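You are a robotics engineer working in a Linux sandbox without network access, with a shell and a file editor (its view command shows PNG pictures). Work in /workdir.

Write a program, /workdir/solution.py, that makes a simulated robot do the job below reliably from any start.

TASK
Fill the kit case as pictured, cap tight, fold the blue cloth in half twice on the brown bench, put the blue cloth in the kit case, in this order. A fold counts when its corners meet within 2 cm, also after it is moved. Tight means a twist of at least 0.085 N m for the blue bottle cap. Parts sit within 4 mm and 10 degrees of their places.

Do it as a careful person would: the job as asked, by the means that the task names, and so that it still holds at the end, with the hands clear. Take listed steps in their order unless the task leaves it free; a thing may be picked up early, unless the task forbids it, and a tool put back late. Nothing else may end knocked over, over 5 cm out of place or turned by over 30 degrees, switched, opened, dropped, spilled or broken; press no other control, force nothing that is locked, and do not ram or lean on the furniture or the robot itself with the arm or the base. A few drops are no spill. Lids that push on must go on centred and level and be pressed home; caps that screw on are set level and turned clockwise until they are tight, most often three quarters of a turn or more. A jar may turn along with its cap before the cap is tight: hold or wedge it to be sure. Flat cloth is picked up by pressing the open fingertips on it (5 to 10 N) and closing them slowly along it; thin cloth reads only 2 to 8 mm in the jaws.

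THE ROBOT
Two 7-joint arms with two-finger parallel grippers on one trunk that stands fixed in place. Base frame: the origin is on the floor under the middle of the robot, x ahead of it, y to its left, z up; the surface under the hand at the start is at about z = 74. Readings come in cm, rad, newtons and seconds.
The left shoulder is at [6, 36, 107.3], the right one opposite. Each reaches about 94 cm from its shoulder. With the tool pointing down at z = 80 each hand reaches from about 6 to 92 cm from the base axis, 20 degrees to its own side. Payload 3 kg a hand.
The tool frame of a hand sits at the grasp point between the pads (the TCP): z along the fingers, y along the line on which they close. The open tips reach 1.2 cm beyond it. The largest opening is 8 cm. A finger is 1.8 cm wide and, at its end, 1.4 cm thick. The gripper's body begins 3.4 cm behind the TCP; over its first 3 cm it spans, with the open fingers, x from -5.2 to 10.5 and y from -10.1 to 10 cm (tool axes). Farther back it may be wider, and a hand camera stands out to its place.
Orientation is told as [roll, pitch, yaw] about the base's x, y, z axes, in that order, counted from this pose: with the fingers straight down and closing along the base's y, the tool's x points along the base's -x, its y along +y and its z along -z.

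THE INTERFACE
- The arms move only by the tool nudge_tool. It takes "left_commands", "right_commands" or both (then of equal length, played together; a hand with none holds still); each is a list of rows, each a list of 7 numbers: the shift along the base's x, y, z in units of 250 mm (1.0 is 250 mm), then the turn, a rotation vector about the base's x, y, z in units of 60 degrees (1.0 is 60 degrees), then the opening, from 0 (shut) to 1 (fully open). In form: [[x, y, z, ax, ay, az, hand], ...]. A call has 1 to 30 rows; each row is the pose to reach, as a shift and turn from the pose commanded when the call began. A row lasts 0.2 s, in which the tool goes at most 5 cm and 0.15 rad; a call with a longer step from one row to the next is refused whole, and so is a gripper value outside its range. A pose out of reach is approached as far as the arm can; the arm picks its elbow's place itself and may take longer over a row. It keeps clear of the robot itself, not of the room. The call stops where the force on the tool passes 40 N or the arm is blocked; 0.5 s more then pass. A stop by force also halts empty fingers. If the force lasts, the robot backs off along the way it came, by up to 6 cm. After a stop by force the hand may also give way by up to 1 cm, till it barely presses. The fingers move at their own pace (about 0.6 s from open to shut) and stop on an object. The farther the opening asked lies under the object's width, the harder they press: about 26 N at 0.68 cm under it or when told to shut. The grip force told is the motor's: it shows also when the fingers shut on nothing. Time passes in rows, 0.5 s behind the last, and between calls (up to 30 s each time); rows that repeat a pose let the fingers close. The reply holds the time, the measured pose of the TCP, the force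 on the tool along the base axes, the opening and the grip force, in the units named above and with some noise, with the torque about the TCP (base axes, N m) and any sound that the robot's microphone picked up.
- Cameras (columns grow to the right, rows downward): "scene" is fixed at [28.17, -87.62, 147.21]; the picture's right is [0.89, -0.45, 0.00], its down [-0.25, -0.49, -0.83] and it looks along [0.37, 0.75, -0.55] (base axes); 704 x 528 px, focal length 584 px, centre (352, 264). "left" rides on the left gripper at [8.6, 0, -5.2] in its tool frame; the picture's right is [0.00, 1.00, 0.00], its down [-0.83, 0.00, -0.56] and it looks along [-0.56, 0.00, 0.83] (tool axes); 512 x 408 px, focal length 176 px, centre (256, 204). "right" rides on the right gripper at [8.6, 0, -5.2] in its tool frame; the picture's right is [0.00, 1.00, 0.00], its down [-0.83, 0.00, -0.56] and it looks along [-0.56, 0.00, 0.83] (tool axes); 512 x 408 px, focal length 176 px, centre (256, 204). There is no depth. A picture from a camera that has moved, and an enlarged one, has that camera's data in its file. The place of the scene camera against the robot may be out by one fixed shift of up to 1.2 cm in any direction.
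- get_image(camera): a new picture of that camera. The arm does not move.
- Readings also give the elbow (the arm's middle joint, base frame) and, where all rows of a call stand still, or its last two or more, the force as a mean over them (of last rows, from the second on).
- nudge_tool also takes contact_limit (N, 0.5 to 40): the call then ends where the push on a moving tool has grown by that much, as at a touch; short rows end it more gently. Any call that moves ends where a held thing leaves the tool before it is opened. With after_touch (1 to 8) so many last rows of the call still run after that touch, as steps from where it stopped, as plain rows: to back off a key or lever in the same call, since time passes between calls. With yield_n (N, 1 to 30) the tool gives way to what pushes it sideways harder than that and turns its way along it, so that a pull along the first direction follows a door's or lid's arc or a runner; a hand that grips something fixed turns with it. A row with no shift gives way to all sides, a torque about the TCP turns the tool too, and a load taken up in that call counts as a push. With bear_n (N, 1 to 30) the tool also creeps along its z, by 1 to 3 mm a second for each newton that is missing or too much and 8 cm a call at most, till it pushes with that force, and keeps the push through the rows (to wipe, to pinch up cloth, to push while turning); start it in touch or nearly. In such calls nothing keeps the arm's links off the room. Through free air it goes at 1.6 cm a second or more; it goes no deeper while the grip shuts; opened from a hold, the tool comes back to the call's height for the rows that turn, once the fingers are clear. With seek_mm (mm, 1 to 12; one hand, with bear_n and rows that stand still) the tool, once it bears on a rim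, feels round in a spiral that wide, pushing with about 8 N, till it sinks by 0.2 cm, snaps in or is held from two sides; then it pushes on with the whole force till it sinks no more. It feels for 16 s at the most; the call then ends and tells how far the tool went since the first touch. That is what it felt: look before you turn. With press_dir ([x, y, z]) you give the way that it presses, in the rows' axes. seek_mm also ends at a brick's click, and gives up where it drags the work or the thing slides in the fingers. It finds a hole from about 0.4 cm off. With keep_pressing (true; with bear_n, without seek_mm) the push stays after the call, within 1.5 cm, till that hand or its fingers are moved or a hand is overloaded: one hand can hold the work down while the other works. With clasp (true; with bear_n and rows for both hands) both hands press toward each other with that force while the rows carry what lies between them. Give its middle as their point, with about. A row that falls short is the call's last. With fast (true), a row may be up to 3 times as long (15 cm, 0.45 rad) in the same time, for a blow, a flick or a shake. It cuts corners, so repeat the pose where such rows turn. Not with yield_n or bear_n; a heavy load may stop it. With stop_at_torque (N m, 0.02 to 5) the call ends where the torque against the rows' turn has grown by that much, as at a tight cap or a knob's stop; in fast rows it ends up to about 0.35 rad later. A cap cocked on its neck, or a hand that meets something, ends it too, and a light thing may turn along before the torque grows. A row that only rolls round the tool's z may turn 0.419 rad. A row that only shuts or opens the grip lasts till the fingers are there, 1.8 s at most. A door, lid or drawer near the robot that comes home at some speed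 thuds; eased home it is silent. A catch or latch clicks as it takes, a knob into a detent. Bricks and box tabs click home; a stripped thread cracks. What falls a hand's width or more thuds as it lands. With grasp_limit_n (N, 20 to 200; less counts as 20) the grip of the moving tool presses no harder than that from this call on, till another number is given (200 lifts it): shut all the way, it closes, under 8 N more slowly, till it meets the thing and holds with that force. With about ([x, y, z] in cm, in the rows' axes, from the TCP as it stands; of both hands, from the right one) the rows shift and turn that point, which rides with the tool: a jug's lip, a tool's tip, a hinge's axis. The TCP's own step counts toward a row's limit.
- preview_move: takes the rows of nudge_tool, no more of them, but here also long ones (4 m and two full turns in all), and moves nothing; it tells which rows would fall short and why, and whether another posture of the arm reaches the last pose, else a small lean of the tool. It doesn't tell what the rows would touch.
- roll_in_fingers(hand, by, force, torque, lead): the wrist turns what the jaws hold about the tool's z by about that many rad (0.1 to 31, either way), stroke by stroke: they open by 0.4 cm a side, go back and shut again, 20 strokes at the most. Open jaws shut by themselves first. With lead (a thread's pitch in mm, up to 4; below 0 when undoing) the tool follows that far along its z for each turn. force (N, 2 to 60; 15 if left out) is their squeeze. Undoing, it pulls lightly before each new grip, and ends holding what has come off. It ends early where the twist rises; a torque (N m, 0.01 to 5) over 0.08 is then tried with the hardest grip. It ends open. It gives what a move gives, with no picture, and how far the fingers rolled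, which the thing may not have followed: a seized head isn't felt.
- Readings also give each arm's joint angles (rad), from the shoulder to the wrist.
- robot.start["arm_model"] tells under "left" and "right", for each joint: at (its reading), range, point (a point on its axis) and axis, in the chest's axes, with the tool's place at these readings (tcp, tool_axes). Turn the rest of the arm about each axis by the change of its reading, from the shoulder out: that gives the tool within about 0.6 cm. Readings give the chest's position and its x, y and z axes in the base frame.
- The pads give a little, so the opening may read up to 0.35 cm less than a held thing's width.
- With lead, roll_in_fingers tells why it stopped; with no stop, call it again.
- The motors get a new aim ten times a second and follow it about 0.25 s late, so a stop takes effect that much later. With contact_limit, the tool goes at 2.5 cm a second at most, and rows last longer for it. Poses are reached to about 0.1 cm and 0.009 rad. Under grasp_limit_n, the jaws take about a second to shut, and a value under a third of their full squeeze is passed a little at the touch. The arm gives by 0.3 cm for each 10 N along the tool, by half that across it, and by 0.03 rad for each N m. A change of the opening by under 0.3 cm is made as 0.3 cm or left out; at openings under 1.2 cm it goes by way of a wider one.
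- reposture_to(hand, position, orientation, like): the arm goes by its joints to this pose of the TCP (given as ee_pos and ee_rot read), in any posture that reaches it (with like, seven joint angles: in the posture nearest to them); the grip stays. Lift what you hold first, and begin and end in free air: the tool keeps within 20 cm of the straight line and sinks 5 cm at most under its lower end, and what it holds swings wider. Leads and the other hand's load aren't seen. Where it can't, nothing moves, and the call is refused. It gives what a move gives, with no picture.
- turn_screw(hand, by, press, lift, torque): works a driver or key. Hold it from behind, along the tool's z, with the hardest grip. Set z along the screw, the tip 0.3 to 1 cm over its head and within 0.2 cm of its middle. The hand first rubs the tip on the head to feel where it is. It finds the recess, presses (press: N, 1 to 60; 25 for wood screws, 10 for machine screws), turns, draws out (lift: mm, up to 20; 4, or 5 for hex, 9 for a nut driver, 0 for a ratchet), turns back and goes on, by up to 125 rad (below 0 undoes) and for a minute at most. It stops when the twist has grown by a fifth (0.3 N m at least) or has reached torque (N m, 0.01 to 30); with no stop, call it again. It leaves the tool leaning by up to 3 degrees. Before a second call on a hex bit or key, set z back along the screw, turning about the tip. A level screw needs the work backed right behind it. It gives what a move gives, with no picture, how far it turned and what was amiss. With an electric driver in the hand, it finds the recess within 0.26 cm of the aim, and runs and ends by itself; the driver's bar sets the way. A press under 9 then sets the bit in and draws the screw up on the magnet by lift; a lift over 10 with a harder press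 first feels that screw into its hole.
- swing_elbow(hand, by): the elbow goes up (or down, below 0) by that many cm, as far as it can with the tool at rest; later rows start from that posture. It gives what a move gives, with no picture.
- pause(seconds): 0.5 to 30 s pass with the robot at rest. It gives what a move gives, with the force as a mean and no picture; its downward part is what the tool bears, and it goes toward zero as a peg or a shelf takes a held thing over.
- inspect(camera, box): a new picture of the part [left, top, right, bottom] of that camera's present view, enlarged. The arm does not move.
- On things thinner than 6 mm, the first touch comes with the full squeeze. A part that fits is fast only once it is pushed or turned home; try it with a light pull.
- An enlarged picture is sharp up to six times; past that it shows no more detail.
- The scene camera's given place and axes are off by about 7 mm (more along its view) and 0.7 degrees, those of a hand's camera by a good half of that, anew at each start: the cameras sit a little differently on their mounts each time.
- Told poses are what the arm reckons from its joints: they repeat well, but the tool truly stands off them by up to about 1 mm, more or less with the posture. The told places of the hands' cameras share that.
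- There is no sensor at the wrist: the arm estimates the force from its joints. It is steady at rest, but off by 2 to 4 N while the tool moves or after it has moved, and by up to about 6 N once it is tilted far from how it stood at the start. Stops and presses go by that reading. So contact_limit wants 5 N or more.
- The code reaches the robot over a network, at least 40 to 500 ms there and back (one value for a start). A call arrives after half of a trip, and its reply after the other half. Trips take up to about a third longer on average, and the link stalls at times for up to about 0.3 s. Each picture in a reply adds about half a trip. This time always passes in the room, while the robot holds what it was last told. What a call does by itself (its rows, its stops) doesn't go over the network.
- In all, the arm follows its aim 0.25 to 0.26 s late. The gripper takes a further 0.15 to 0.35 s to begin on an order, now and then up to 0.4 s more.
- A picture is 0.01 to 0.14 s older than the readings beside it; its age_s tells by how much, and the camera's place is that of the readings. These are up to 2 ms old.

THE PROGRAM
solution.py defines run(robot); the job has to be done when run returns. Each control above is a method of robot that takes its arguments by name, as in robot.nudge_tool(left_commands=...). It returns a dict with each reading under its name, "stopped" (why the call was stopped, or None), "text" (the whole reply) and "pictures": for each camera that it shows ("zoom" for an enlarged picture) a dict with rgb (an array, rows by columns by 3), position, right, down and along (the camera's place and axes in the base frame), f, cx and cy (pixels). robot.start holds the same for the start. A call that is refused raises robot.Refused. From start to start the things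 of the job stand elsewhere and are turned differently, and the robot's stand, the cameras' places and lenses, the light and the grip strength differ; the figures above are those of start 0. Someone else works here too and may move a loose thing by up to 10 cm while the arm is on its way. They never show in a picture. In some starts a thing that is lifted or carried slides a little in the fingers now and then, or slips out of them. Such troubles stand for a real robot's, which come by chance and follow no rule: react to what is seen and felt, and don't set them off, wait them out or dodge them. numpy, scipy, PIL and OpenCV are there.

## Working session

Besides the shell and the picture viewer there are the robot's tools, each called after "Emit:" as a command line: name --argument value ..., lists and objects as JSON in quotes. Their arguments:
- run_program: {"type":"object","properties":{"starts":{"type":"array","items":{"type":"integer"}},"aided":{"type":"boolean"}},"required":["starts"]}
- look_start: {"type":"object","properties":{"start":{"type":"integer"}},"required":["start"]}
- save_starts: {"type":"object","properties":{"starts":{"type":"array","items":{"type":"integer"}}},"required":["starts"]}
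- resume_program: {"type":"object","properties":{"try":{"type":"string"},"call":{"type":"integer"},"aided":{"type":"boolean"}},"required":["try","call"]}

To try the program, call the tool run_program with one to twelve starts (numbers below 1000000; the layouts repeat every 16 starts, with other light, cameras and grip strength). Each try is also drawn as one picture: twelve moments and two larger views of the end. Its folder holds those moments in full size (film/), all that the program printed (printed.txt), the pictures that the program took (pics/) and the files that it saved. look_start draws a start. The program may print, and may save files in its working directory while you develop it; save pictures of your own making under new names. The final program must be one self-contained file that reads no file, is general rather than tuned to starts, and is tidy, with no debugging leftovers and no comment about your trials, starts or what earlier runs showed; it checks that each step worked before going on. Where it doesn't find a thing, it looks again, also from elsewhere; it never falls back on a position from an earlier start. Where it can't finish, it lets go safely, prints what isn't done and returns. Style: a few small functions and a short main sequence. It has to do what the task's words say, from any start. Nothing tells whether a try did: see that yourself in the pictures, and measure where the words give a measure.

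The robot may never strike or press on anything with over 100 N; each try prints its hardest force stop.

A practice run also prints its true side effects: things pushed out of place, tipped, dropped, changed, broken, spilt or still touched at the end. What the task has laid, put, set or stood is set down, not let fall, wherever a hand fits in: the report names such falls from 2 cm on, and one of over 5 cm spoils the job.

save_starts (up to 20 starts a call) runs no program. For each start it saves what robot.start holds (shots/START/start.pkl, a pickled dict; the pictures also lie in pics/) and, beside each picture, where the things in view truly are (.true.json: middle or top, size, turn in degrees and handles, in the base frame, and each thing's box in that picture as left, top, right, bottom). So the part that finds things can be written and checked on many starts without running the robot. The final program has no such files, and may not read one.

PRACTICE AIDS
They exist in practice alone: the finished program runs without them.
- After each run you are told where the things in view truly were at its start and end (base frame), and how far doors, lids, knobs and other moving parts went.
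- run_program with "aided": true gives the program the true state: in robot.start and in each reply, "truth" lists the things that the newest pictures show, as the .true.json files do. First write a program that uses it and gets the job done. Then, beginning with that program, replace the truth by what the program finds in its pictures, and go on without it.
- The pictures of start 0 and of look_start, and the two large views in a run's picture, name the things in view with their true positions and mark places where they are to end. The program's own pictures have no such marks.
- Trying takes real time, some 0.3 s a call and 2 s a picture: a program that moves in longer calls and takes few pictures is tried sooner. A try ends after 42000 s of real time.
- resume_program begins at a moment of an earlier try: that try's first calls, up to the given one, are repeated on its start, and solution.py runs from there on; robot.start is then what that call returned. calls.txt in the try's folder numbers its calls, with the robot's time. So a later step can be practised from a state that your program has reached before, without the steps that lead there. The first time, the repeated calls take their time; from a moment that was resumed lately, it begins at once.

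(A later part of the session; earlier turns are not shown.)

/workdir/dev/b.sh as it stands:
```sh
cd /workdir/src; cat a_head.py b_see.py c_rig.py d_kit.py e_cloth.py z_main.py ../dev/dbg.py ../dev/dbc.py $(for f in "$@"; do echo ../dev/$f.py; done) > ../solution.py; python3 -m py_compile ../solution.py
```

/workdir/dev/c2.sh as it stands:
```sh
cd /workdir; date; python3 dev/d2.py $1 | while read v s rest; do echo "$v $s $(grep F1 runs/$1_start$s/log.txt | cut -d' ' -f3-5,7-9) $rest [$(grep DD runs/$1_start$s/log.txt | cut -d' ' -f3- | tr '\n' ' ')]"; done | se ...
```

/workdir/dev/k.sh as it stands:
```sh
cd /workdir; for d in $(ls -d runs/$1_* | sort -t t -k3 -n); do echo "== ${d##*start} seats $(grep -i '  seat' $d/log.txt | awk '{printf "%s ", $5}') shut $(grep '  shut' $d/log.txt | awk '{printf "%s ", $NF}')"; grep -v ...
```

Emit:
run_program --starts '[0,1,2,3,4,5,6,7,8,9,10,11]' --aided true

```text
start 0: the program ran to its end; ended at 291 s after 130 calls; force stops 0; side effects: none; picture: runs/183_start0/film.png
truly, at the start (base frame, cm): silver dip bottle middle [71.6, 45.4, 77.6], turned 162.0 degrees; red polish pot middle [42.6, 40.7, 76.1], turned 57.0 degrees; round brush middle [70.7, 36.8, 79.2], turned 89.0 degrees; blue bottle cap middle [42.3, 31.1, 74.8], turned 29.0 degrees; white pot lid middle [52.6, 33.1, 74.5], turned 79.0 degrees; blue cloth middle [51.8, 6.5, 74.0], its own corners [[35.5, 21.6, 74.1], [36.8, -8.7, 74.1], [67.1, -8.0, 74.1], [65.9, 22.2, 74.1]], 100% lying open; brown bench top [64.0, 8.0, 74.0], turned -90.0 degrees; kit case top [46.0, -22.0, 74.4], turned -90.0 degrees; brush block middle [70.7, 36.8, 75.2], turned -91.0 degrees; kit case middle [49.0, -22.0, 75.5], turned -90.0 degrees
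truly, at the end (base frame, cm): silver dip bottle middle [71.6, 45.4, 77.6], turned 162.0 degrees; red polish pot middle [42.6, 40.7, 76.1], turned 57.0 degrees; round brush middle [70.7, 36.8, 79.2], turned 89.0 degrees; blue bottle cap middle [42.3, 31.1, 74.8], turned 29.0 degrees; white pot lid middle [52.6, 33.1, 74.5], turned 79.0 degrees; blue cloth middle [46.2, -23.3, 74.9], its own corners [[39.1, -16.4, 74.5], [40.4, -14.9, 75.4], [39.4, -15.8, 75.2], [39.3, -16.4, 74.5]], 27% lying open; brown bench top [64.0, 8.0, 74.0], turned -90.0 degrees; kit case top [46.0, -22.0, 74.4], turned -90.0 degrees; kit case middle [49.0, -22.0, 75.5], turned -90.0 degrees; care kit leaflet middle [84.4, -3.9, 87.3], turned -85.0 degrees; brush block middle [70.7, 36.8, 75.2], turned -91.0 degrees

start 1: the program ran to its end; ended at 340 s after 149 calls; force stops 0; side effects: none; picture: runs/183_start1/film.png
truly, at the start (base frame, cm): silver dip bottle middle [55.4, 30.1, 77.6], turned 78.0 degrees; red polish pot middle [65.5, 22.0, 76.1], turned 85.0 degrees; round brush middle [71.9, 18.4, 79.2], turned 70.0 degrees; blue bottle cap middle [52.2, 22.5, 74.8], turned 43.0 degrees; white pot lid middle [76.3, 31.2, 74.5], turned -166.0 degrees; blue cloth middle [60.6, -1.2, 74.0], its own corners [[44.3, 13.9, 74.1], [45.5, -16.3, 74.1], [75.9, -15.7, 74.1], [74.7, 14.5, 74.1]], 100% lying open; brown bench top [79.0, -2.0, 74.0], turned -90.0 degrees; kit case top [61.0, -32.0, 74.4], turned -90.0 degrees; kit case middle [64.0, -32.0, 75.5], turned -90.0 degrees; brush block middle [71.9, 18.4, 75.2], turned -110.0 degrees
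truly, at the end (base frame, cm): silver dip bottle middle [55.4, 30.1, 77.6], turned 78.0 degrees; red polish pot middle [65.5, 22.0, 76.1], turned 85.0 degrees; round brush middle [71.9, 18.4, 79.2], turned 70.0 degrees; blue bottle cap middle [52.2, 22.5, 74.8], turned 43.0 degrees; white pot lid middle [76.3, 31.2, 74.5], turned -166.0 degrees; blue cloth middle [60.9, -32.8, 75.0], its own corners [[53.5, -25.8, 74.5], [54.3, -25.4, 75.2], [54.2, -25.8, 75.2], [53.6, -25.7, 74.5]], 25% lying open; brown bench top [79.0, -2.0, 74.0], turned -90.0 degrees; kit case top [61.0, -32.0, 74.4], turned -90.0 degrees; kit case middle [64.0, -32.0, 75.5], turned -90.0 degrees

start 2: the program ran to its end; ended at 252 s after 113 calls; force stops 1, the hardest at 52 N; side effects: none; picture: runs/183_start2/film.png
truly, at the start (base frame, cm): silver dip bottle middle [42.5, 35.9, 77.6], turned 15.0 degrees; red polish pot middle [39.1, 20.5, 76.1], turned -105.0 degrees; round brush middle [58.3, 29.7, 79.2], turned 72.0 degrees; blue bottle cap middle [45.2, 17.8, 74.8], turned 147.0 degrees; white pot lid middle [51.2, 25.2, 74.5], turned -174.0 degrees; blue cloth middle [47.2, -3.1, 74.0], its own corners [[30.1, 11.1, 74.1], [33.0, -19.0, 74.1], [63.3, -16.7, 74.1], [60.4, 13.4, 74.1]], 100% lying open; brown bench top [59.0, -2.0, 74.0], turned -90.0 degrees; kit case top [41.0, -32.0, 74.4], turned -90.0 degrees; brush block middle [58.3, 29.7, 75.2], turned -108.0 degrees; care kit leaflet middle [77.1, 8.0, 87.3], turned -101.0 degrees; kit case middle [44.0, -32.0, 75.5], turned -90.0 degrees
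truly, at the end (base frame, cm): silver dip bottle middle [42.5, 35.9, 77.6], turned 15.0 degrees; red polish pot middle [39.1, 20.5, 76.1], turned -105.0 degrees; round brush middle [58.3, 29.7, 79.2], turned 72.0 degrees; blue bottle cap middle [45.2, 17.8, 74.8], turned 147.0 degrees; white pot lid middle [51.2, 25.2, 74.5], turned -174.0 degrees; blue cloth middle [40.8, -33.2, 74.9], its own corners [[33.1, -26.0, 74.6], [33.9, -25.9, 75.2], [34.1, -26.3, 75.2], [33.5, -26.1, 74.5]], 26% lying open; brown bench top [59.0, -2.0, 74.0], turned -90.0 degrees; kit case top [41.0, -32.0, 74.4], turned -90.0 degrees; kit case middle [44.0, -32.0, 75.5], turned -90.0 degrees; brush block middle [58.3, 29.7, 75.2], turned -108.0 degrees

start 3: the program ran to its end; ended at 648 s after 316 calls; force stops 1, the hardest at 92 N; side effects: none; picture: runs/183_start3/film.png
truly, at the start (base frame, cm): silver dip bottle middle [39.7, 26.0, 77.6], turned 147.0 degrees; red polish pot middle [69.7, 16.2, 76.2], turned 85.0 degrees; round brush middle [51.9, 34.2, 79.2], turned 119.0 degrees; blue bottle cap middle [64.9, 40.7, 74.8], turned 70.0 degrees; white pot lid middle [40.7, 39.1, 74.5], turned 68.0 degrees; blue cloth middle [57.2, 5.3, 74.0], its own corners [[40.7, 20.2, 74.1], [42.4, -10.1, 74.1], [72.7, -9.0, 74.1], [71.1, 21.2, 74.1]], 100% lying open; brown bench top [64.0, 3.0, 74.0], turned -90.0 degrees; kit case top [46.0, -27.0, 74.4], turned -90.0 degrees; brush block middle [51.9, 34.2, 75.2], turned -61.0 degrees; kit case middle [49.0, -27.0, 75.5], turned -90.0 degrees
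truly, at the end (base frame, cm): silver dip bottle middle [39.8, 26.1, 77.6], turned 150.0 degrees; red polish pot middle [54.2, 12.0, 76.0], turned 84.0 degrees; round brush middle [51.9, 34.2, 79.2], turned 119.0 degrees; blue bottle cap middle [64.9, 40.7, 74.8], turned 70.0 degrees; white pot lid middle [40.7, 39.1, 74.5], turned 68.0 degrees; blue cloth middle [45.5, -28.9, 74.8], its own corners [[37.1, -22.6, 74.5], [37.3, -22.9, 75.7], [38.0, -23.0, 75.4], [38.1, -22.5, 74.5]], 26% lying open; brown bench top [64.0, 3.0, 74.0], turned -90.0 degrees; kit case top [46.0, -27.0, 74.4], turned -90.0 degrees; kit case middle [49.0, -27.0, 75.5], turned -90.0 degrees; brush block middle [51.9, 34.2, 75.2], turned -61.0 degrees; care kit leaflet middle [83.7, -9.0, 87.3], turned -94.0 degrees

start 4: the program ran to its end; ended at 250 s after 120 calls; force stops 0; side effects: none; picture: runs/183_start4/film.png
truly, at the start (base frame, cm): silver dip bottle middle [42.5, 38.1, 77.6], turned -62.0 degrees; red polish pot middle [51.6, 26.2, 76.1], turned -141.0 degrees; round brush middle [58.8, 34.0, 79.2], turned 97.0 degrees; blue bottle cap middle [57.8, 27.0, 74.8], turned -94.0 degrees; white pot lid middle [41.2, 30.8, 74.5], turned 141.0 degrees; blue cloth middle [49.1, 2.2, 74.0], its own corners [[33.4, 17.9, 74.1], [33.5, -12.3, 74.1], [63.8, -12.9, 74.1], [63.8, 17.4, 74.1]], 100% lying open; brown bench top [64.0, 3.0, 74.0], turned -90.0 degrees; kit case top [46.0, -27.0, 74.4], turned -90.0 degrees; brush block middle [58.8, 34.0, 75.2], turned -83.0 degrees; kit case middle [49.0, -27.0, 75.5], turned -90.0 degrees; care kit leaflet middle [85.4, 14.3, 87.3], turned -95.0 degrees
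truly, at the end (base frame, cm): silver dip bottle middle [42.5, 38.1, 77.6], turned -62.0 degrees; red polish pot middle [51.6, 26.2, 76.1], turned -141.0 degrees; round brush middle [58.8, 34.0, 79.2], turned 97.0 degrees; blue bottle cap middle [57.8, 27.0, 74.8], turned -94.0 degrees; white pot lid middle [41.2, 30.8, 74.5], turned 141.0 degrees; blue cloth middle [45.9, -28.2, 75.0], its own corners [[38.5, -21.1, 74.6], [39.3, -21.1, 75.1], [38.7, -21.3, 75.4], [38.9, -21.0, 74.5]], 25% lying open; brown bench top [64.0, 3.0, 74.0], turned -90.0 degrees; kit case top [46.0, -27.0, 74.4], turned -90.0 degrees; kit case middle [49.0, -27.0, 75.5], turned -90.0 degrees; brush block middle [58.8, 34.0, 75.2], turned -83.0 degrees

start 5: the program ran to its end; ended at 245 s after 116 calls; force stops 0; side effects: none; picture: runs/183_start5/film.png
truly, at the start (base frame, cm): silver dip bottle middle [51.9, 21.5, 77.6], turned 180.0 degrees; red polish pot middle [71.7, 29.1, 76.1], turned -112.0 degrees; round brush middle [54.9, 28.1, 79.2], turned 83.0 degrees; blue bottle cap middle [68.2, 19.9, 74.8], turned -161.0 degrees; white pot lid middle [49.5, 36.3, 74.5], turned -71.0 degrees; blue cloth middle [60.0, -1.9, 74.0], its own corners [[43.7, 13.2, 74.1], [45.0, -17.1, 74.1], [75.3, -16.4, 74.1], [74.1, 13.9, 74.1]], 100% lying open; brown bench top [69.0, -2.0, 74.0], turned -90.0 degrees; kit case top [51.0, -32.0, 74.4], turned -90.0 degrees; brush block middle [54.9, 28.1, 75.2], turned -97.0 degrees; kit case middle [54.0, -32.0, 75.5], turned -90.0 degrees; care kit leaflet middle [88.3, 3.4, 87.3], turned -96.0 degrees
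truly, at the end (base frame, cm): silver dip bottle middle [48.6, 26.3, 75.8], turned -171.0 degrees; red polish pot middle [71.7, 29.1, 76.1], turned -112.0 degrees; round brush middle [54.9, 28.2, 79.2], turned 83.0 degrees; blue bottle cap middle [68.2, 19.9, 74.8], turned -161.0 degrees; white pot lid middle [49.5, 36.3, 74.5], turned -71.0 degrees; blue cloth middle [50.9, -33.7, 74.9], its own corners [[43.0, -27.0, 74.6], [44.1, -27.0, 75.2], [43.5, -27.2, 75.3], [43.1, -27.0, 74.5]], 25% lying open; brown bench top [69.0, -2.0, 74.0], turned -90.0 degrees; kit case top [51.0, -32.0, 74.4], turned -90.0 degrees; kit case middle [54.0, -32.0, 75.5], turned -90.0 degrees; brush block middle [54.9, 28.2, 75.2], turned -97.0 degrees

start 6: the program ran to its end; ended at 314 s after 130 calls; force stops 1, the hardest at 40 N; side effects: none; picture: runs/183_start6/film.png
truly, at the start (base frame, cm): silver dip bottle middle [42.4, 17.3, 77.6], turned 95.0 degrees; red polish pot middle [47.6, 25.9, 76.1], turned 19.0 degrees; round brush middle [65.8, 28.8, 79.2], turned 113.0 degrees; blue bottle cap middle [33.7, 19.5, 74.8], turned 112.0 degrees; white pot lid middle [74.7, 17.6, 74.5], turned -156.0 degrees; blue cloth middle [42.4, -1.1, 74.0], its own corners [[26.3, 14.2, 74.1], [27.2, -16.0, 74.1], [57.5, -15.8, 74.1], [56.7, 14.5, 74.1]], 100% lying open; brown bench top [59.0, -2.0, 74.0], turned -90.0 degrees; kit case top [41.0, -32.0, 74.4], turned -90.0 degrees; brush block middle [65.8, 28.8, 75.2], turned -67.0 degrees; kit case middle [44.0, -32.0, 75.5], turned -90.0 degrees; care kit leaflet middle [77.3, -9.7, 87.3], turned -85.0 degrees
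truly, at the end (base frame, cm): silver dip bottle middle [42.5, 17.4, 77.6], turned 93.0 degrees; red polish pot middle [47.6, 25.9, 76.1], turned 19.0 degrees; round brush middle [65.8, 28.8, 79.2], turned 113.0 degrees; blue bottle cap middle [33.7, 19.5, 74.8], turned 112.0 degrees; white pot lid middle [74.7, 17.6, 74.5], turned -156.0 degrees; blue cloth middle [40.6, -33.1, 74.9], its own corners [[32.8, -26.3, 74.5], [33.9, -26.1, 74.7], [33.1, -26.5, 74.8], [32.9, -26.3, 74.5]], 26% lying open; brown bench top [59.0, -2.0, 74.0], turned -90.0 degrees; kit case top [41.0, -32.0, 74.4], turned -90.0 degrees; kit case middle [44.0, -32.0, 75.5], turned -90.0 degrees; care kit leaflet middle [77.3, -9.7, 87.3], turned -85.0 degrees; brush block middle [65.8, 28.8, 75.2], turned -67.0 degrees

start 7: the program ran to its end; ended at 366 s after 168 calls; force stops 0; side effects: none; picture: runs/183_start7/film.png
truly, at the start (base frame, cm): silver dip bottle middle [37.9, 48.3, 77.6], turned 138.0 degrees; red polish pot middle [33.7, 35.4, 76.1], turned 39.0 degrees; round brush middle [59.0, 23.6, 79.2], turned 81.0 degrees; blue bottle cap middle [48.4, 21.5, 74.8], turned -63.0 degrees; white pot lid middle [31.5, 24.7, 74.5], turned -101.0 degrees; blue cloth middle [36.0, 3.5, 74.0], its own corners [[19.8, 18.6, 74.1], [20.9, -11.6, 74.1], [51.3, -11.0, 74.1], [50.1, 19.2, 74.1]], 100% lying open; brown bench top [54.0, 3.0, 74.0], turned -90.0 degrees; kit case top [36.0, -27.0, 74.4], turned -90.0 degrees; care kit leaflet middle [76.8, -5.4, 87.3], turned -91.0 degrees; brush block middle [59.0, 23.6, 75.2], turned -99.0 degrees; kit case middle [39.0, -27.0, 75.5], turned -90.0 degrees
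truly, at the end (base frame, cm): silver dip bottle middle [37.9, 48.3, 77.6], turned 138.0 degrees; red polish pot middle [33.7, 35.4, 76.1], turned 39.0 degrees; round brush middle [59.0, 23.6, 79.2], turned 81.0 degrees; blue bottle cap middle [48.4, 21.5, 74.8], turned -63.0 degrees; white pot lid middle [31.5, 24.7, 74.5], turned -101.0 degrees; blue cloth middle [35.8, -28.5, 74.9], its own corners [[28.2, -21.5, 74.6], [29.1, -21.5, 75.1], [28.6, -21.9, 75.1], [28.5, -21.5, 74.5]], 26% lying open; brown bench top [54.0, 3.0, 74.0], turned -90.0 degrees; kit case top [36.0, -27.0, 74.4], turned -90.0 degrees; kit case middle [39.0, -27.0, 75.5], turned -90.0 degrees; care kit leaflet middle [76.8, -5.4, 87.3], turned -91.0 degrees

start 8: the program ran to its end; ended at 267 s after 134 calls; force stops 0; side effects: none; picture: runs/183_start8/film.png
truly, at the start (base frame, cm): silver dip bottle middle [47.5, 26.4, 77.6], turned -97.0 degrees; red polish pot middle [53.3, 19.0, 76.1], turned 121.0 degrees; round brush middle [74.3, 18.1, 79.2], turned 71.0 degrees; blue bottle cap middle [42.1, 16.7, 74.8], turned 82.0 degrees; white pot lid middle [69.8, 35.3, 74.5], turned 95.0 degrees; blue cloth middle [56.9, -2.9, 74.0], its own corners [[41.0, 12.6, 74.1], [41.5, -17.7, 74.1], [71.9, -17.8, 74.1], [71.4, 12.5, 74.1]], 100% lying open; brown bench top [69.0, -2.0, 74.0], turned -90.0 degrees; kit case top [51.0, -32.0, 74.4], turned -90.0 degrees; kit case middle [54.0, -32.0, 75.5], turned -90.0 degrees; brush block middle [74.3, 18.1, 75.2], turned -109.0 degrees; care kit leaflet middle [87.7, -13.6, 87.3], turned -102.0 degrees
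truly, at the end (base frame, cm): silver dip bottle middle [47.5, 26.4, 77.6], turned -97.0 degrees; red polish pot middle [53.3, 19.4, 76.1], turned 121.0 degrees; round brush middle [74.3, 18.1, 79.2], turned 71.0 degrees; blue bottle cap middle [42.1, 16.7, 74.8], turned 82.0 degrees; white pot lid middle [69.8, 35.3, 74.5], turned 95.0 degrees; blue cloth middle [50.8, -33.7, 74.8], its own corners [[42.8, -27.2, 74.6], [43.7, -27.0, 74.7], [42.4, -27.8, 74.6], [43.3, -27.1, 74.5]], 27% lying open; brown bench top [69.0, -2.0, 74.0], turned -90.0 degrees; kit case top [51.0, -32.0, 74.4], turned -90.0 degrees; kit case middle [54.0, -32.0, 75.5], turned -90.0 degrees; care kit leaflet middle [87.7, -13.6, 87.3], turned -102.0 degrees

start 9: the program ran to its end; ended at 300 s after 129 calls; force stops 0; side effects: none; picture: runs/183_start9/film.png
truly, at the start (base frame, cm): silver dip bottle middle [47.3, 23.5, 77.6], turned 160.0 degrees; red polish pot middle [38.3, 24.6, 76.1], turned -163.0 degrees; round brush middle [71.7, 18.7, 79.2], turned 104.0 degrees; blue bottle cap middle [56.7, 24.3, 74.8], turned -17.0 degrees; white pot lid middle [64.1, 21.4, 74.5], turned -71.0 degrees; blue cloth middle [57.1, -3.5, 74.0], its own corners [[39.9, 10.6, 74.1], [43.0, -19.5, 74.1], [73.3, -17.0, 74.1], [70.2, 13.1, 74.1]], 100% lying open; brown bench top [69.0, -2.0, 74.0], turned -90.0 degrees; kit case top [51.0, -32.0, 74.4], turned -90.0 degrees; brush block middle [71.7, 18.7, 75.2], turned -76.0 degrees; kit case middle [54.0, -32.0, 75.5], turned -90.0 degrees; care kit leaflet middle [88.0, 1.1, 87.3], turned -89.0 degrees
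truly, at the end (base frame, cm): silver dip bottle middle [47.3, 23.5, 77.6], turned 160.0 degrees; red polish pot middle [38.3, 24.6, 76.1], turned -163.0 degrees; round brush middle [71.7, 18.7, 79.2], turned 104.0 degrees; blue bottle cap middle [56.7, 24.3, 74.8], turned -17.0 degrees; white pot lid middle [64.1, 21.4, 74.5], turned -71.0 degrees; blue cloth middle [50.6, -32.9, 74.9], its own corners [[42.7, -26.2, 74.6], [43.6, -26.1, 75.4], [43.1, -26.5, 75.5], [43.6, -26.0, 74.5]], 26% lying open; brown bench top [69.0, -2.0, 74.0], turned -90.0 degrees; kit case top [51.0, -32.0, 74.4], turned -90.0 degrees; kit case middle [54.0, -32.0, 75.5], turned -90.0 degrees

start 10: the program ran to its end; ended at 321 s after 133 calls; force stops 0; side effects: none; picture: runs/183_start10/film.png
truly, at the start (base frame, cm): silver dip bottle middle [39.0, 36.8, 77.6], turned -144.0 degrees; red polish pot middle [48.9, 32.5, 76.1], turned -74.0 degrees; round brush middle [51.5, 39.3, 79.2], turned 96.0 degrees; blue bottle cap middle [42.9, 53.5, 74.8], turned 52.0 degrees; white pot lid middle [35.7, 28.7, 74.5], turned -115.0 degrees; blue cloth middle [53.0, 6.7, 74.0], its own corners [[36.9, 22.0, 74.1], [37.7, -8.2, 74.1], [68.1, -8.0, 74.1], [67.3, 22.2, 74.1]], 100% lying open; brown bench top [64.0, 8.0, 74.0], turned -90.0 degrees; kit case top [46.0, -22.0, 74.4], turned -90.0 degrees; brush block middle [51.5, 39.3, 75.2], turned -84.0 degrees; kit case middle [49.0, -22.0, 75.5], turned -90.0 degrees
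truly, at the end (base frame, cm): silver dip bottle middle [39.0, 36.8, 77.6], turned -144.0 degrees; red polish pot middle [48.9, 32.5, 76.1], turned -74.0 degrees; round brush middle [51.5, 39.3, 79.2], turned 96.0 degrees; blue bottle cap middle [42.9, 53.5, 74.8], turned 52.0 degrees; white pot lid middle [35.7, 28.7, 74.5], turned -115.0 degrees; blue cloth middle [45.6, -23.2, 74.9], its own corners [[36.9, -17.0, 74.5], [38.6, -16.4, 75.2], [38.2, -16.9, 75.1], [37.7, -16.9, 74.5]], 26% lying open; brown bench top [64.0, 8.0, 74.0], turned -90.0 degrees; kit case top [46.0, -22.0, 74.4], turned -90.0 degrees; kit case middle [49.0, -22.0, 75.5], turned -90.0 degrees; brush block middle [51.5, 39.3, 75.2], turned -84.0 degrees

start 11: the program ran to its end; ended at 229 s after 113 calls; force stops 0; side effects: none; picture: runs/183_start11/film.png
truly, at the start (base frame, cm): silver dip bottle middle [42.0, 29.3, 77.6], turned -95.0 degrees; red polish pot middle [34.4, 24.6, 76.1], turned -80.0 degrees; round brush middle [64.6, 17.7, 79.2], turned 72.0 degrees; blue bottle cap middle [47.8, 33.0, 74.8], turned 84.0 degrees; white pot lid middle [54.4, 28.5, 74.5], turned -67.0 degrees; blue cloth middle [46.6, -3.7, 74.0], its own corners [[29.9, 10.9, 74.1], [32.0, -19.3, 74.1], [62.3, -17.8, 74.1], [60.2, 12.4, 74.1]], 100% lying open; brown bench top [59.0, -2.0, 74.0], turned -90.0 degrees; kit case top [41.0, -32.0, 74.4], turned -90.0 degrees; care kit leaflet middle [78.2, -11.0, 87.3], turned -97.0 degrees; brush block middle [64.6, 17.7, 75.2], turned -108.0 degrees; kit case middle [44.0, -32.0, 75.5], turned -90.0 degrees
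truly, at the end (base frame, cm): silver dip bottle middle [42.0, 29.3, 77.6], turned -95.0 degrees; red polish pot middle [34.4, 24.6, 76.1], turned -80.0 degrees; round brush middle [64.6, 17.7, 79.2], turned 72.0 degrees; blue bottle cap middle [47.8, 33.0, 74.8], turned 84.0 degrees; white pot lid middle [54.4, 28.5, 74.5], turned -67.0 degrees; blue cloth middle [41.0, -33.3, 74.9], its own corners [[33.6, -26.0, 74.6], [34.4, -26.1, 75.1], [34.1, -26.2, 75.2], [34.0, -25.9, 74.5]], 26% lying open; brown bench top [59.0, -2.0, 74.0], turned -90.0 degrees; kit case top [41.0, -32.0, 74.4], turned -90.0 degrees; kit case middle [44.0, -32.0, 75.5], turned -90.0 degrees; care kit leaflet middle [78.2, -11.0, 87.3], turned -97.0 degrees
```

```bash
cd /workdir; sh dev/c2.sh 183
```

```text
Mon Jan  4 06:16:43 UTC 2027
0 0 L -6 -6 R 8 3 B -8 -4 -7|-3 7 0 =1.2 C -2 9 1|-1 15 1 =2.1 t1.3/.11=.41 t0.5/.28=.48 s1.6 1.4 1.4 > -2 10 0|0 16 5 =2.2 > -2 10 0|-1 15 3 =2.2 > -2 11 1|0 15 6 =2.2 [81 78 89 81>91 89 100 91 ]
0 1 L -5 -5 R 7 1 B -9 -2 -5|-3 7 -3 =1.4 C -1 7 5|0 2 -10 =1.3 t1.3/.13=.34 t0.6/.21=.49 s1.4 .8 .7 > -1 7 6|-1 2 -4 =1.0 > -1 7 6|-1 2 -3 =1.0 > -1 7 6|-1 3 -1 =1.1 [84 81 91 81>99 97 106 93 ]
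0 10 L 3 -3 R 6 4 B -4 1 -3|1 5 -4 =1.0 C -9 9 4|-1 4 -11 =2.0 t1.5/.11=.3 t1.0/.23=.66 s1.5 .6 .6 > -8 9 5|-1 5 0 =1.9 > -8 9 5|-1 5 0 =1.9 > -8 9 5|-1 5 0 =1.9 [84 85 89 80>97 98 103 87 ]
0 11 L 1 -4 R 8 4 B -5 0 -5|0 4 -2 =1.0 C -3 4 -4|-2 -4 -18 =1.9 t1.6/.12=.38 t0.9/.20=.61 s1.6 .4 > -4 4 1|-1 -2 -3 =.9 [83 83 87 80>100 100 104 89 ]
0 2 L -6 -4 R 5 2 B -10 -9 -8|-1 1 -6 =1.3 C -5 3 2|0 -1 -14 =1.7 t1.4/.14=.3 t0.7/.24=.36 s1.4 .4 > -4 4 6|1 2 -2 =1.2 [86 85 87 80>102 103 104 89 ]
0 3 L -3 -3 R -3 7 B -12 -13 -4|1 -5 -10 =1.9 C -10 -9 -5|-1 -5 -18 =2.1 t1.2/.17=.44 t0.7/.21=.7 s1.5 .4 > -10 -8 -1|-1 -4 -5 =1.5 [89 90 84 79>99 102 97 86 ]
0 4 L 2 -4 R 6 7 B -3 -1 -5|-1 4 -3 =1.1 C -3 5 -3|-1 -3 -16 =1.8 t1.6/.11=.33 t0.7/.28=.37 s1.5 .3 > -4 4 -2|-1 -1 -3 =1.0 [85 84 89 82>100 100 104 89 ]
0 5 L 2 -4 R 8 2 B -3 1 -4|-1 3 -4 =1.0 C -1 10 2|-2 -3 -15 =1.6 t1.1/.22=.38 t0.6/.23=.67 s1.4 .4 > -1 10 4|0 0 -2 =1.3 [86 85 89 82>102 101 104 90 ]
0 6 L 4 -3 R 7 6 B -2 1 -3|-2 -7 -13 =1.5 C -1 10 2|-1 1 -14 =1.7 t1.5/.17=.42 t0.3/.22=.63 s1.6 1.8 1.0 > -1 10 -8|-1 1 -19 =2.7 > -1 10 -3|-1 2 -9 =1.7 > -1 10 2|0 2 -2 =1.1 [90 89 83 78>107 106 103 94 ]
0 7 L -1 -6 R 9 1 B -6 0 -5|-3 6 -2 =1.2 C -3 6 -3|-1 -2 -18 =1.9 t1.1/.16=.32 t0.7/.24=.46 s1.6 1.4 1.0 > -3 6 -3|-2 -1 -16 =1.8 > -3 6 -2|-2 -1 -11 =1.3 > -3 6 1|0 0 -4 =1.0 [83 80 89 81>99 97 105 88 ]
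0 8 L -3 -3 R 9 2 B -6 -1 -5|0 7 1 =1.0 C -5 3 -4|-1 -2 -16 =1.7 t1.6/.15=.38 t0.7/.22=.7 s1.4 1.4 1.4 > -5 3 -14|-1 -1 -16 =2.3 > -6 3 -14|-1 -1 -15 =2.2 > -5 4 -9|-1 1 -7 =1.5 [81 81 88 82>99 99 106 89 ]
0 9 L -5 -6 R 6 1 B -8 -1 -6|-3 7 -2 =1.3 C -8 0 -6|-2 -3 -17 =1.9 t1.5/.17=.35 t0.5/.27=.38 s1.5 1.4 .7 > -9 1 -13|-2 -2 -18 =2.5 > -9 1 -8|-2 -2 -10 =1.7 > -9 0 -5|-2 -1 -5 =1.2 [82 79 89 80>99 97 105 89 ]
2 STOP #75 stopped in row 13 (left hand): the force on the tool passed its limit at 52 N (the readings are fro
3 Trying again: the fingers do not catch the cloth.
3 Trying again: the fingers do not catch the cloth.
3 Trying again: the fingers do not catch the cloth.
3 STOP #255 stopped in row 8 (left hand): the force on the tool passed its limit at 92 N (the readings are fro
6 STOP #79 stopped in row 12 (left hand): the force on the tool passed its limit at 40 N (the readings are fro
.22.24 .23.23 .22.22 .23.22 .21.21 .24.0.0.0.0.19.0.0.0.0.2.0.0.0.0.2.07.0.2 .22.18 .25.22 .21.21 .24.2 .23.23 .23.23 
```

```bash
cd /workdir; sed -i 's/^P = dict(.*/P = dict(skew=-6, ahead=3.65, rel=(2.2, 23), more=0.8, s3=5.6, out=1.75, out2=0.6, side=0.2, t3=-0.5, asides=(4, 3.2, 4.6, 3.6), blind=0, ease=0.06, slant=5)/' src/e_cloth.py; sh dev/b.sh u full; grep -n "^P = " solution.py; cat dev/f.sh; cat src/d_kit.py
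```

```text
933:P = dict(skew=-6, ahead=3.65, rel=(2.2, 23), more=0.8, s3=5.6, out=1.75, out2=0.6, side=0.2, t3=-0.5, asides=(4, 3.2, 4.6, 3.6), blind=0, ease=0.06, slant=5)
cd /workdir; sh dev/c1.sh $1 | grep -v Trying | sed 's/=0\./=./g; s/\/0\././g'; sh dev/k.sh $1 'SEAT|LYING|NONE|tight|Stopped|reach|Trying|CAL' 100 | sed 's/Trying again: the \(.*\) is not in the fingers./slip:\1/; s/=0\./=./g; s/\/0\././g' | awk '/^==/{printf "\n"; n=split($0,a," "); for(i=2;i<=n;i++){if(a[i]=="shut"){printf "%s %s ",a[i+1],a[i+2]; break}; if(a[i]!="seats")printf "%s ",a[i]}; next}{printf "; %s",$0}' | sed 's/  */ /g'; grep -l Traceback runs/$1_*/printed.txt


# ---------------------------------------------------------------- finding the parts

PARTS = ("bottle", "cap", "pot", "lid", "brush")
HOLES = {"bottle": (6.5, 1.83), "pot": (-0.5, 2.0), "brush": (-7.0, 0.59)}  # place along the foam strip, radius
# Of each packed part: its hole, and a ring (height over the case's floor, radius) on which a colour then shows.
PACKED = {"bottle": ("bottle", (7.2, 0.3), "white"), "cap": ("bottle", (7.4, 0.3), "blue"), "pot": ("pot", (4.3, 1.7), "red"),
          "lid": ("pot", (4.3, 1.7), "white"), "brush": ("brush", (3.0, 0.3), "wood")}
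REACH = 76.0      # from the shoulder, with the fingers down
LOW = 1.68        # least height of a slanting tool over the bench
MOUTHS = {"bottle": (4.49, 1.72, 0, "white"), "pot": (4.37, 1.7, 0, None)}  # the clearest edge of each in its hole
FEELERS = sorted(((0.07 * i, 0.09 * j) for i in range(-6, 7) for j in (0, 1, -1) if not j or abs(i) < 3),
                 key=lambda feeler: np.hypot(feeler[0], 2.5 * feeler[1]))


def clearance(name):
    """So high a part is carried that it drags on nothing, however far it slides in the fingers."""
    return max(THINGS[name].height - THINGS[name].grip + TIP + 0.4, 1.9)


def box_gap(points, centre, yaw, back, front, half):
    """Signed distances from a rectangle that stands at centre and is turned by yaw."""
    along, across = (points - centre) @ way(yaw), (points - centre) @ way(yaw + 90)
    out = np.array([np.maximum(-back - along, along - front), abs(across) - half])
    return np.linalg.norm(np.maximum(out, 0), axis=0) + np.minimum(out.max(0), 0)


class Bench:
    """What has been seen on the bench."""

    def __init__(self, rig):
        self.rig = rig
        self.foam = None                 # latest sighting of the case's foam strip
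        self.loose = dict.fromkeys(PARTS)  # places of the parts that are not yet in the case
        self.stand = None                # place of the brush's block
        self.blocked = []                # (place, yaw) with which the hand met something
        self.tall = np.empty((0, 3))     # points covered by the leaflet and other big pale things
        self.bare = np.empty((0, 3))     # points with bare bench all around

    def find_case(self):
        for x, y in ((46, -32), (62, -32), (32, -32), (46, -12), (46, -50), (54, -25)):
            self.rig.travel("right", at((x, y), 104), 0, 8)
            self.foam = spot(self.rig.look("right"), "foam")
            if self.foam:
                return
        raise Failed("the kit case is not in sight")

    def measure_case(self):
        """Look at the foam strip from straight above."""
        self.rig.choose("right")
        for _ in range(4):
            before = self.foam
            self.rig.travel("right", at(before.place + 8 * way(before.yaw), 92), before.yaw, 8)
            self.foam = spot(self.rig.look("right"), "foam", before.place)
            if not self.foam:
                self.find_case()
            elif gap(self.foam.place, before.place) < 1:
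                return
        raise Failed("the holes in the case cannot be made out")

    def hole(self, name):
        """The middle of the part's hole, on the case's floor."""
        return at(self.foam.place + HOLES[name][0] * way(self.foam.yaw + 90), FLOOR)

    def packed(self):
        return {name: self.hole(name) for name in HOLES if name not in self.loose}

    def level(self, name, place):
        """The height of what a loose part rests on at this place: the foam, the case's floor, its block or the bench."""
        for back, height in ((3, BENCH + THINGS["foam"].height), (23.7, FLOOR)):
            if box_gap(place, self.foam.place, self.foam.yaw, back, 3, 10.3) < 0:
                return height
        return BENCH + 0.5 * (name == "brush" and self.stand is not None and gap(place, self.stand) < 2)

    def shows_packed(self, name):
        (hole, ring, colour), view = PACKED[name], self.foam.view
        return np.mean(view.sample(view.masks[colour], self.hole(hole) + lathe(ring)) == 1) > 0.6

    def survey(self, hand, x, y):
        """Look down from a point given relative to the foam strip, and note what is there."""
        self.rig.travel(hand, within_reach(hand, at(self.foam.place + (x, y, 0), 104)), 0, 8)
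        view, found = self.rig.look(hand), {}
        for name in self.loose:
            taken = [*found.values(), *self.packed().values()]
            fresh = [s for level in (BENCH, FLOOR, BENCH + THINGS["foam"].height)[:1 + 2 * (y < 20)] for s in sightings(view, name, level)
                     if self.level(None, s.place) == level and all(gap(s.place, p) > 2.5 for p in taken)]
            if fresh:
                found[name] = min(fresh, key=lambda s: s.error).place
        self.loose.update(found)
        if hand == "left":
            grid = np.stack(np.meshgrid(np.arange(15, 100.0), np.arange(-10, 70.0), BENCH, indexing="ij"), -1)[:, :, 0]
            pale = cv2.medianBlur(np.uint8(view.sample(view.masks["pale"], grid) == 1), 5)
            brown = np.uint8(view.sample(view.brown, grid) == 1)
            self.tall = np.r_[self.tall, grid[cv2.morphologyEx(pale, cv2.MORPH_OPEN, np.ones((9, 9))) > 0]]
            self.bare = np.r_[self.bare, grid[cv2.erode(brown, np.ones((7, 7)), borderValue=0) > 0]]
        return found

    def search(self, name):
        for hand, x, y in (("left", -12, 58), ("left", 6, 58), ("left", -19, 42), ("left", -5, 36), ("left", -3, 72),
                           ("left", 14, 48), ("right", -14, 28), ("right", -12, 0), ("right", 2, 14), ("right", 2, -12)):
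            self.rig.choose(hand)
            if name in self.survey(hand, x, y):
                return self.loose[name]
        raise Failed(f"the {name} is not in sight")

    def obstacles(self, name):
        """(points, radius, height) of everything but the named part."""
        things = [(p, THINGS[k].width / 2, THINGS[k].height + 0.5) for k, p in {**self.loose, **self.packed()}.items()
                  if k != name and p is not None]
        case = posed(np.array([(x, y, 0.0) for x in np.linspace(-22, 1.5, 9) for y in np.linspace(-9, 9, 7)]),
                     self.foam.place, self.foam.yaw)
        return things + [(self.stand, 3.2, 2.5), (case, 2.3, RIM - BENCH), (self.tall, 0, 30)]

    def room(self, name, place, yaw):
        """The least gap between a hand that holds the part here and the things around."""
        thing, gaps = THINGS[name], [2.5]
        for points, radius, height in self.obstacles(name):
            boxes = [(1.2, 1.2, thing.width / 2 + 3.4)] * (height > thing.grip - 1.5)
            boxes += [(3.5, 3.5, 10.1), (10.5, 0, 3)] * (height > thing.grip + 3)
            gaps += [np.min(box_gap(points, place, yaw, *box), initial=9) - radius for box in boxes]
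        return min(gaps)

    def best_yaw(self, hand, name, place):
        liked = azimuth(hand, place) + 20
        return max(liked + np.arange(-105, 121, 15), key=lambda yaw: self.room(name, place, yaw) - abs(yaw - liked) / 200
                   - 3 * sum(gap(p, place) < 2 and abs(y - yaw) < 20 for p, y in self.blocked))

    def free_place(self, name, hands, margin, reach=REACH):
        """A bare spot that these hands reach, if possible with this margin to things and to the bench's edge."""
        spots = np.unique(self.bare, axis=0)
        if not len(spots):
            raise Failed(f"there is no room to set the {name} down")
        free = [cdist(spots, np.atleast_2d(points)).min(1, initial=99) - radius for points, radius, _ in self.obstacles(name)]
        merit = np.min(free, 0).clip(max=margin) + 0.2 * (spots[:, 0] - spots[:, 0].min()).clip(max=9)
        for hand in hands:
            away = np.linalg.norm((spots - shoulder(hand))[:, :2], axis=1)
            merit -= 5 * (away - reach + 1).clip(0) + (REACH + 29 - reach - away).clip(0) + away / 100
        return spots[merit.argmax()]

    def route(self, name, start, goal, yaws, free):
        """A way for the carried part's foot, as points and yaws: around other things rather than over them."""
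        thing, routes, obstacles = THINGS[name], [], self.obstacles(name)[:-1]
        count, front = 3 + int(gap(start, goal) / 2 + abs(yaws[1] - yaws[0]) / 60), self.foam.place[0] - 24
        yaws, along = np.linspace(*yaws, count), np.linspace(0, 1, count)
        for share, aside in product((0.2, 0.4), (0, 5, -5, 10, -10, 15, -15)):
            points = start + np.outer(along, goal - start)
            points += np.outer(np.interp(along, (0, share, 1), (0, aside, 0)), way(bearing(goal - start) + 90))
            heights = np.full(count, free)
            for (k, point), (others, radius, height) in product(enumerate(points), obstacles):
                for box, need in (((3.5, 3.5, thing.width / 2 + 3), height + (free if height <= 3 else 1.9)),
                                  ((5, 5, 12), height - thing.grip - 2.4), ((12, 0, 5), height - thing.grip - 2.4)):
                    if need > heights[k] and box_gap(others, point, yaws[k], *box).min() < radius:
                        heights[k] = need
            astray = abs(points[:, 0] - points[:, 0].clip(min(front, start[0], goal[0]), max(start[0], goal[0]))).max()
            points[:, 2] = [BENCH + (heights - 1.5 * abs(np.arange(count) - k)).max() for k in range(count)]
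            routes.append((points[:, 2].sum() + 0.3 * abs(aside) + 50 * astray, points))
        return [points for _, points in sorted(routes, key=lambda route: route[0])], yaws

    def locate(self, hand, name):
        """Hover over the part and measure it; gives the sighting and the yaw to take it with, or None."""
        place, yaw = self.loose[name], self.best_yaw(hand, name, self.loose[name])
        middle, swings = place + 0.6 * THINGS[name].height * Z, [0, -70, 70]
        for _ in range(6):
            least = azimuth(hand, place) - 90
            ahead = 3 * way(yaw) * (cdist([place], self.tall).min(initial=99) > 14)
            self.rig.travel(hand, within_reach(hand, at(middle + ahead, HOVER)), np.clip(yaw + swings[0], least, least + 240), 8)
            view = self.rig.look(hand, middle, 12 if swings[0] else 8)
            seen = spot(view, name, place, self.level(name, place))
            if not seen:
                swings.pop(0)
                if swings:
                    continue
                break
            self.loose[name], place, before = seen.place, seen.place, middle
            middle = place + 0.6 * THINGS[name].height * (way(seen.yaw) if seen.lying else Z)
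            yaw = least + (seen.yaw - least) % 180 if seen.lying else self.best_yaw(hand, name, place)
            if gap(middle, before) < 1.5:
                on_cloth = np.mean(view.sample(view.masks["blue"], place + lathe((0, 3))) == 1) > 0.4
                return seen._replace(place=place + 0.15 * on_cloth * Z), yaw
        self.loose[name] = None
        return None


# ---------------------------------------------------------------- handling the parts

def keep(rig, hand, name):
    if not 0.4 * THINGS[name].width < rig.width(hand) < THINGS[name].width + 0.45 or "left the tool" in (rig.state["stopped"] or ""):
        raise Slipped(f"the {name} is not in the fingers")


def lower(rig, hand, z):
    """Go straight down to z or till something is touched; gives the height reached."""
    rig.go(hand, at(rig.aim[hand][0], z), step=0.25, contact_limit=6)
    return rig.pose(hand)[0][2]


def grasp(bench, hand, name, seen, yaw):
    """Shut the fingers on the part; gives its foot relative to the tool, in tool axes."""
    rig, thing = bench.rig, THINGS[name]
    goal = seen.place + (thing.grip * way(seen.yaw) + max(thing.width / 2, 1.35) * Z if seen.lying else thing.grip * Z)
    rig.travel(hand, within_reach(hand, at(goal, HOVER - 2)), yaw, thing.width + 2)
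    if rig.move({hand: [(goal + above * Z, None, None) for above in (clearance(name) + 0.7, 0.2)]}, contact_limit=8):
        bench.blocked.append((seen.place, yaw))
        raise Slipped(f"the hand cannot get at the {name}")
    rig.settle(hand, goal, facing(yaw))
    rig.go(hand, opening=0)
    keep(rig, hand, name)
    position, rotation = rig.pose(hand)
    return rotation.inv().apply(seen.place - position) * (1, 0, 1)


def carry(bench, hand, name, foot, place, yaw, free):
    """Carry the held part, with this much free under it, till its foot is over the place."""
    rig, goal = bench.rig, place - facing(yaw).apply(foot) + free * Z
    start = rig.aim[hand][0]
    routes, yaws = bench.route(name, start, goal, (rig.yaw(hand), yaw), free)
    reached = [gap(p, shoulder(hand)) for p in (start, goal)]
    points = min(routes, key=lambda route: not all(min(32, *reached) - 0.1 < gap(p, shoulder(hand)) < max(REACH, *reached) + 0.1 for p in route))
    points = points + foot[2] * Z
    lift = [(p, None, 0) for p in (start + 0.4 * Z, at(start, max(points[0, 2], start[2] + 0.4)))]
    stopped = rig.move({hand: lift + [(p, facing(y), 0) for p, y in zip(points[1:], yaws[1:])]}, step=2.6)
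    keep(rig, hand, name)
    if "force" in stopped:
        raise Slipped(f"the way of the {name} is blocked")
    rig.settle(hand, goal, facing(yaw))
    keep(rig, hand, name)


def check_hold(rig, hand, name, foot):
    """Look at the held part; gives the picture, the way from the tool to the part's foot, and its tilt if it shows."""
    position, rotation = rig.pose(hand)
    view = rig.look(hand, position - Z, 8)
    seen, tilt = see_held(view, name, position, position + rotation.apply(foot))
    return view, seen - position, tilt


def unload(rig, hand):
    """Draw back from a press till the hand barely touches."""
    rig.go(hand, rig.aim[hand][0] + 0.033 * max(rig.state[hand + "_contact_force"][2], 0) * Z)
    rig.sync(hand)


def let_go(rig, hand, name):
    """Open gently, back out along the fingers and rise."""
    width = THINGS[name].width
    rig.move({hand: [(None, None, width + more) for more in (-0.2, 0.3, 0.8, 1.5, 2)]})
    rig.sync(hand)
    clear = rig.aim[hand][0] - 5 * rig.aim[hand][1].apply(Z)
    rig.move({hand: [(clear, None, None), (at(clear, HOVER), None, None)]}, step=2)


def set_down(bench, hand, name, foot):
    """Stand the held part on a free spot that both hands reach, righting it if it has swung in the fingers."""
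    rig, place = bench.rig, bench.free_place(name, SIDE, 8)
    yaw = bench.best_yaw(hand, name, place)
    carry(bench, hand, name, foot, place, yaw, clearance(name))
    _, down, tilt = check_hold(rig, hand, name, foot)
    righting = pitch(way(yaw), np.clip(tilt, -25, 25) if tilt and abs(tilt) > 3.5 and name in HOLES else 0)
    goal = place - righting.apply(down)
    rig.go(hand, goal + 0.8 * Z, righting * facing(yaw), step=1)
    lower(rig, hand, goal[2] - 0.3)
    keep(rig, hand, name)
    let_go(rig, hand, name)
    bench.loose[name] = place


def quarter_turn(rig, hand, name, grip, yaw, toward, rest):
    """Take the part aslant and swing it so that its side toward the yaw (1) or away from it (-1) comes up."""
    first, sweep = 51 if toward > 0 else -32, np.interp(rest, (LOW, 2.4), (83, 90))
    level, slant, swung = (pitch(way(yaw), angle) * facing(yaw) for angle in (0, first, first - toward * sweep))
    rig.go(hand, opening=THINGS[name].width + 0.8, rows=3, hold=1)
    rig.move({hand: [(rig.aim[hand][0] + 0.2 * Z, level, None), (grip + 0.2 * Z, level, None), (None, slant, None)]}, step=1)
    rig.settle(hand, grip, slant)
    rig.go(hand, opening=0)
    rig.move({hand: [(grip + Z, slant, 0), (at(grip, BENCH + rest + 1.2), level, 0), (None, swung, 0)]}, step=1.5)
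    keep(rig, hand, name)
    rig.go(hand, at(grip, BENCH + max(rest - 0.4 * (rest > 3), LOW)), step=0.12, contact_limit=6)


def stand_up(bench, hand, name, seen, yaw):
    """Lay a fallen part in a clear spot and swing it upright, by way of its side if it is upside down."""
    rig, thing = bench.rig, THINGS[name]
    place, below = bench.free_place(name, [hand], 14, reach=64), grasp(bench, hand, name, seen, yaw) * Z
    toward = np.sign(way(yaw) @ way(seen.yaw)) if seen.lying else 1
    yaw, axis = azimuth(hand, place) - 90, max(thing.width / 2, LOW)
    carry(bench, hand, name, below, place, yaw, 2.5)
    lower(rig, hand, BENCH + below[2])
    if not seen.lying:
        high = max(thing.height / 2, LOW)
        quarter_turn(rig, hand, name, place + high * Z, yaw, 1, max(thing.width / 2 + 0.2, LOW))
        place = place + (high - thing.height + thing.grip) * way(yaw)
    quarter_turn(rig, hand, name, place + axis * Z, yaw, toward, max(thing.grip, LOW))
    let_go(rig, hand, name)
    bench.loose[name] = place


def fetch(bench, name):
    """Get the part upright into the right hand; gives its foot in tool axes."""
    fallen = False
    for _ in range(8):
        place = bench.search(name) if bench.loose[name] is None else bench.loose[name]
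        reach = REACH + 4 * (gap(place, shoulder("left")) < 31)
        use_left = gap(place, shoulder("right")) > reach or fallen and 31 < gap(place, shoulder("left")) < REACH - 6
        hand = "left" if use_left else "right"
        bench.rig.choose(hand)
        seen, yaw = bench.locate(hand, name) or (None, None)
        if seen is None:
            continue
        askew = seen.lying or upside_down(name, seen)
        if askew and (use_left or fallen):
            stand_up(bench, hand, name, seen, yaw)
        elif use_left:
            set_down(bench, hand, name, grasp(bench, hand, name, seen, yaw))
        elif not askew and gap(seen.place, shoulder(hand)) < reach + 1:
            return grasp(bench, hand, name, seen, yaw)
        fallen = askew and not (use_left or fallen)
    raise Failed(f"the {name} could not be picked up")


def seat(bench, name, foot, base, edge, height, depth):
    """Set the held part into or onto the thing with this edge, feeling around at this height till it sinks by depth."""
    rig, yaw = bench.rig, bench.foam.yaw + 90
    carry(bench, "right", name, foot, base + height * Z, yaw, clearance(name))
    for feelers in (FEELERS[:7], FEELERS):
        view, down, tilt = check_hold(rig, "right", name, foot)
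        base, clearly = see_seat(view, [edge], base)
        if tilt is None or abs(tilt) > (5 if name in HOLES else 12) or clearly < 0.25:
            break
        middle = base + height * Z - down
        for along, across in feelers:
            point = middle + along * way(yaw) + across * way(yaw + 90) + 0.5 * Z
            if rig.go("right", point, facing(yaw), contact_limit=8):
                break
            rig.settle("right", point, facing(yaw))
            reached = lower(rig, "right", middle[2] - depth - 0.5)
            keep(rig, "right", name)
            if reached < middle[2] - 0.6 * depth:
                return True
            rig.go("right", point)
        rig.go("right", rig.aim["right"][0] + 1.5 * Z)
    return False


def insert(bench, name, foot):
    """Stand the bottle, the pot or the brush in its hole."""
    depth = BENCH + THINGS["foam"].height - FLOOR
    return seat(bench, name, foot, bench.hole(name), (depth, HOLES[name][1], 0, None), depth, depth)


def put_on(bench, name, foot, depth):
    """Set the cap on the bottle or the lid on the pot."""
    jar = PACKED[name][0]
    return seat(bench, name, foot, bench.hole(jar), MOUTHS[jar], THINGS[jar].height, depth)


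def tight(rig):
    """Does the pressed cap resist a short turn with well over the twist asked for?"""
    return "torque" in rig.go("right", None, spin(Z, -6) * rig.aim["right"][1], rows=3, bear_n=22, stop_at_torque=0.13)


def screw_on(bench, name, foot):
    """Turn the cap home in strokes, pressing down so that the bottle does not turn along."""
    rig = bench.rig
    if not put_on(bench, name, foot, 0.9):
        return False
    start = at(rig.pose("right")[0], FLOOR + THINGS["bottle"].height + 0.4)
    for stroke in range(7):
        if stroke:
            rig.move({"right": [(None, facing(yaw), 4) for yaw in (35, 140)]}, turn=0.145)
            rig.settle("right", start - min(0.15 * stroke, 0.4) * Z, facing(140))
            rig.go("right", opening=0)
        rig.move({"right": [(None, None, 0)] * 4 + [(None, facing(yaw), 0) for yaw in (35, -70)]}, turn=0.145, bear_n=20)
        keep(rig, "right", name)
        done = stroke >= 2 and tight(rig) and tight(rig)
        unload(rig, "right")
        if done:
            return True
        rig.go("right", opening=4)
    raise Failed("the cap is not tight")


def press_on(bench, name, foot):
    """Press the lid onto the pot till it clicks."""
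    rig = bench.rig
    rig.sounds = ""
    if not put_on(bench, name, foot, 0.55):
        return False
    for force in (28, 30):
        if "snap" not in rig.sounds and "click" not in rig.sounds:
            rig.go("right", rows=12, bear_n=force)
            unload(rig, "right")
    return "snap" in rig.sounds or "click" in rig.sounds


def retake(bench, name):
    """Take up a part that has come to its place by a slip, so as to set it properly."""
    jar = PACKED[name][0]
    place = bench.hole(jar) + (name != jar) * (THINGS[jar].height - THINGS[name].height / 2) * Z
    return grasp(bench, "right", name, Sighting(0, place, 0, False, None, None), bench.foam.yaw + 90)


def pack(bench, name, put_home):
    """Fetch a part and put it home; after a slip, find it again and start over."""
    take = fetch
    for _ in range(14):
        try:
            foot = take(bench, name)
            home = put_home(bench, name, foot)
            if home:
                let_go(bench.rig, "right", name)
                bench.loose[name] = None
            else:
                set_down(bench, "right", name, foot)
        except Slipped as trouble:
            print(f"Trying again: {trouble}.")
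            bench.rig.withdraw()
            home, bench.loose[name] = False, None
        bench.measure_case()
        take = retake if bench.shows_packed(name) else fetch
        if home and take is retake:
            del bench.loose[name]
            return
    raise Failed(f"the {name} is not in its place")


def look_around(rig):
    """Find the case and the parts, and true up both hand cameras on them."""
    bench = Bench(rig)
    rig.park("left")
    for _ in range(3):
        bench.find_case()
        if rig.calibrate("right", "foam", bench.foam.place, ((-90, 4, 100), (-90, 1, 90), (0, 8, 91), (90, 1, 90), (90, 4, 100))):
            break
    bench.measure_case()
    rig.park("right")
    for _ in range(3):
        bench.survey("left", 6, 58)
        if rig.calibrate("left", "pot", bench.search("pot"), ((-45, -3, 97), (-90, 1, 91), (0, -6, 91), (90, 1, 91), (0, 6, 91))):
            break
    bench.stand = bench.search("brush")
    for name in PARTS:
        if bench.loose[name] is None:
            bench.search(name)
    return bench


def fill_case(bench):
    for name, finish in zip(PARTS, (insert, screw_on, insert, press_on, insert)):
        pack(bench, name, finish)
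```

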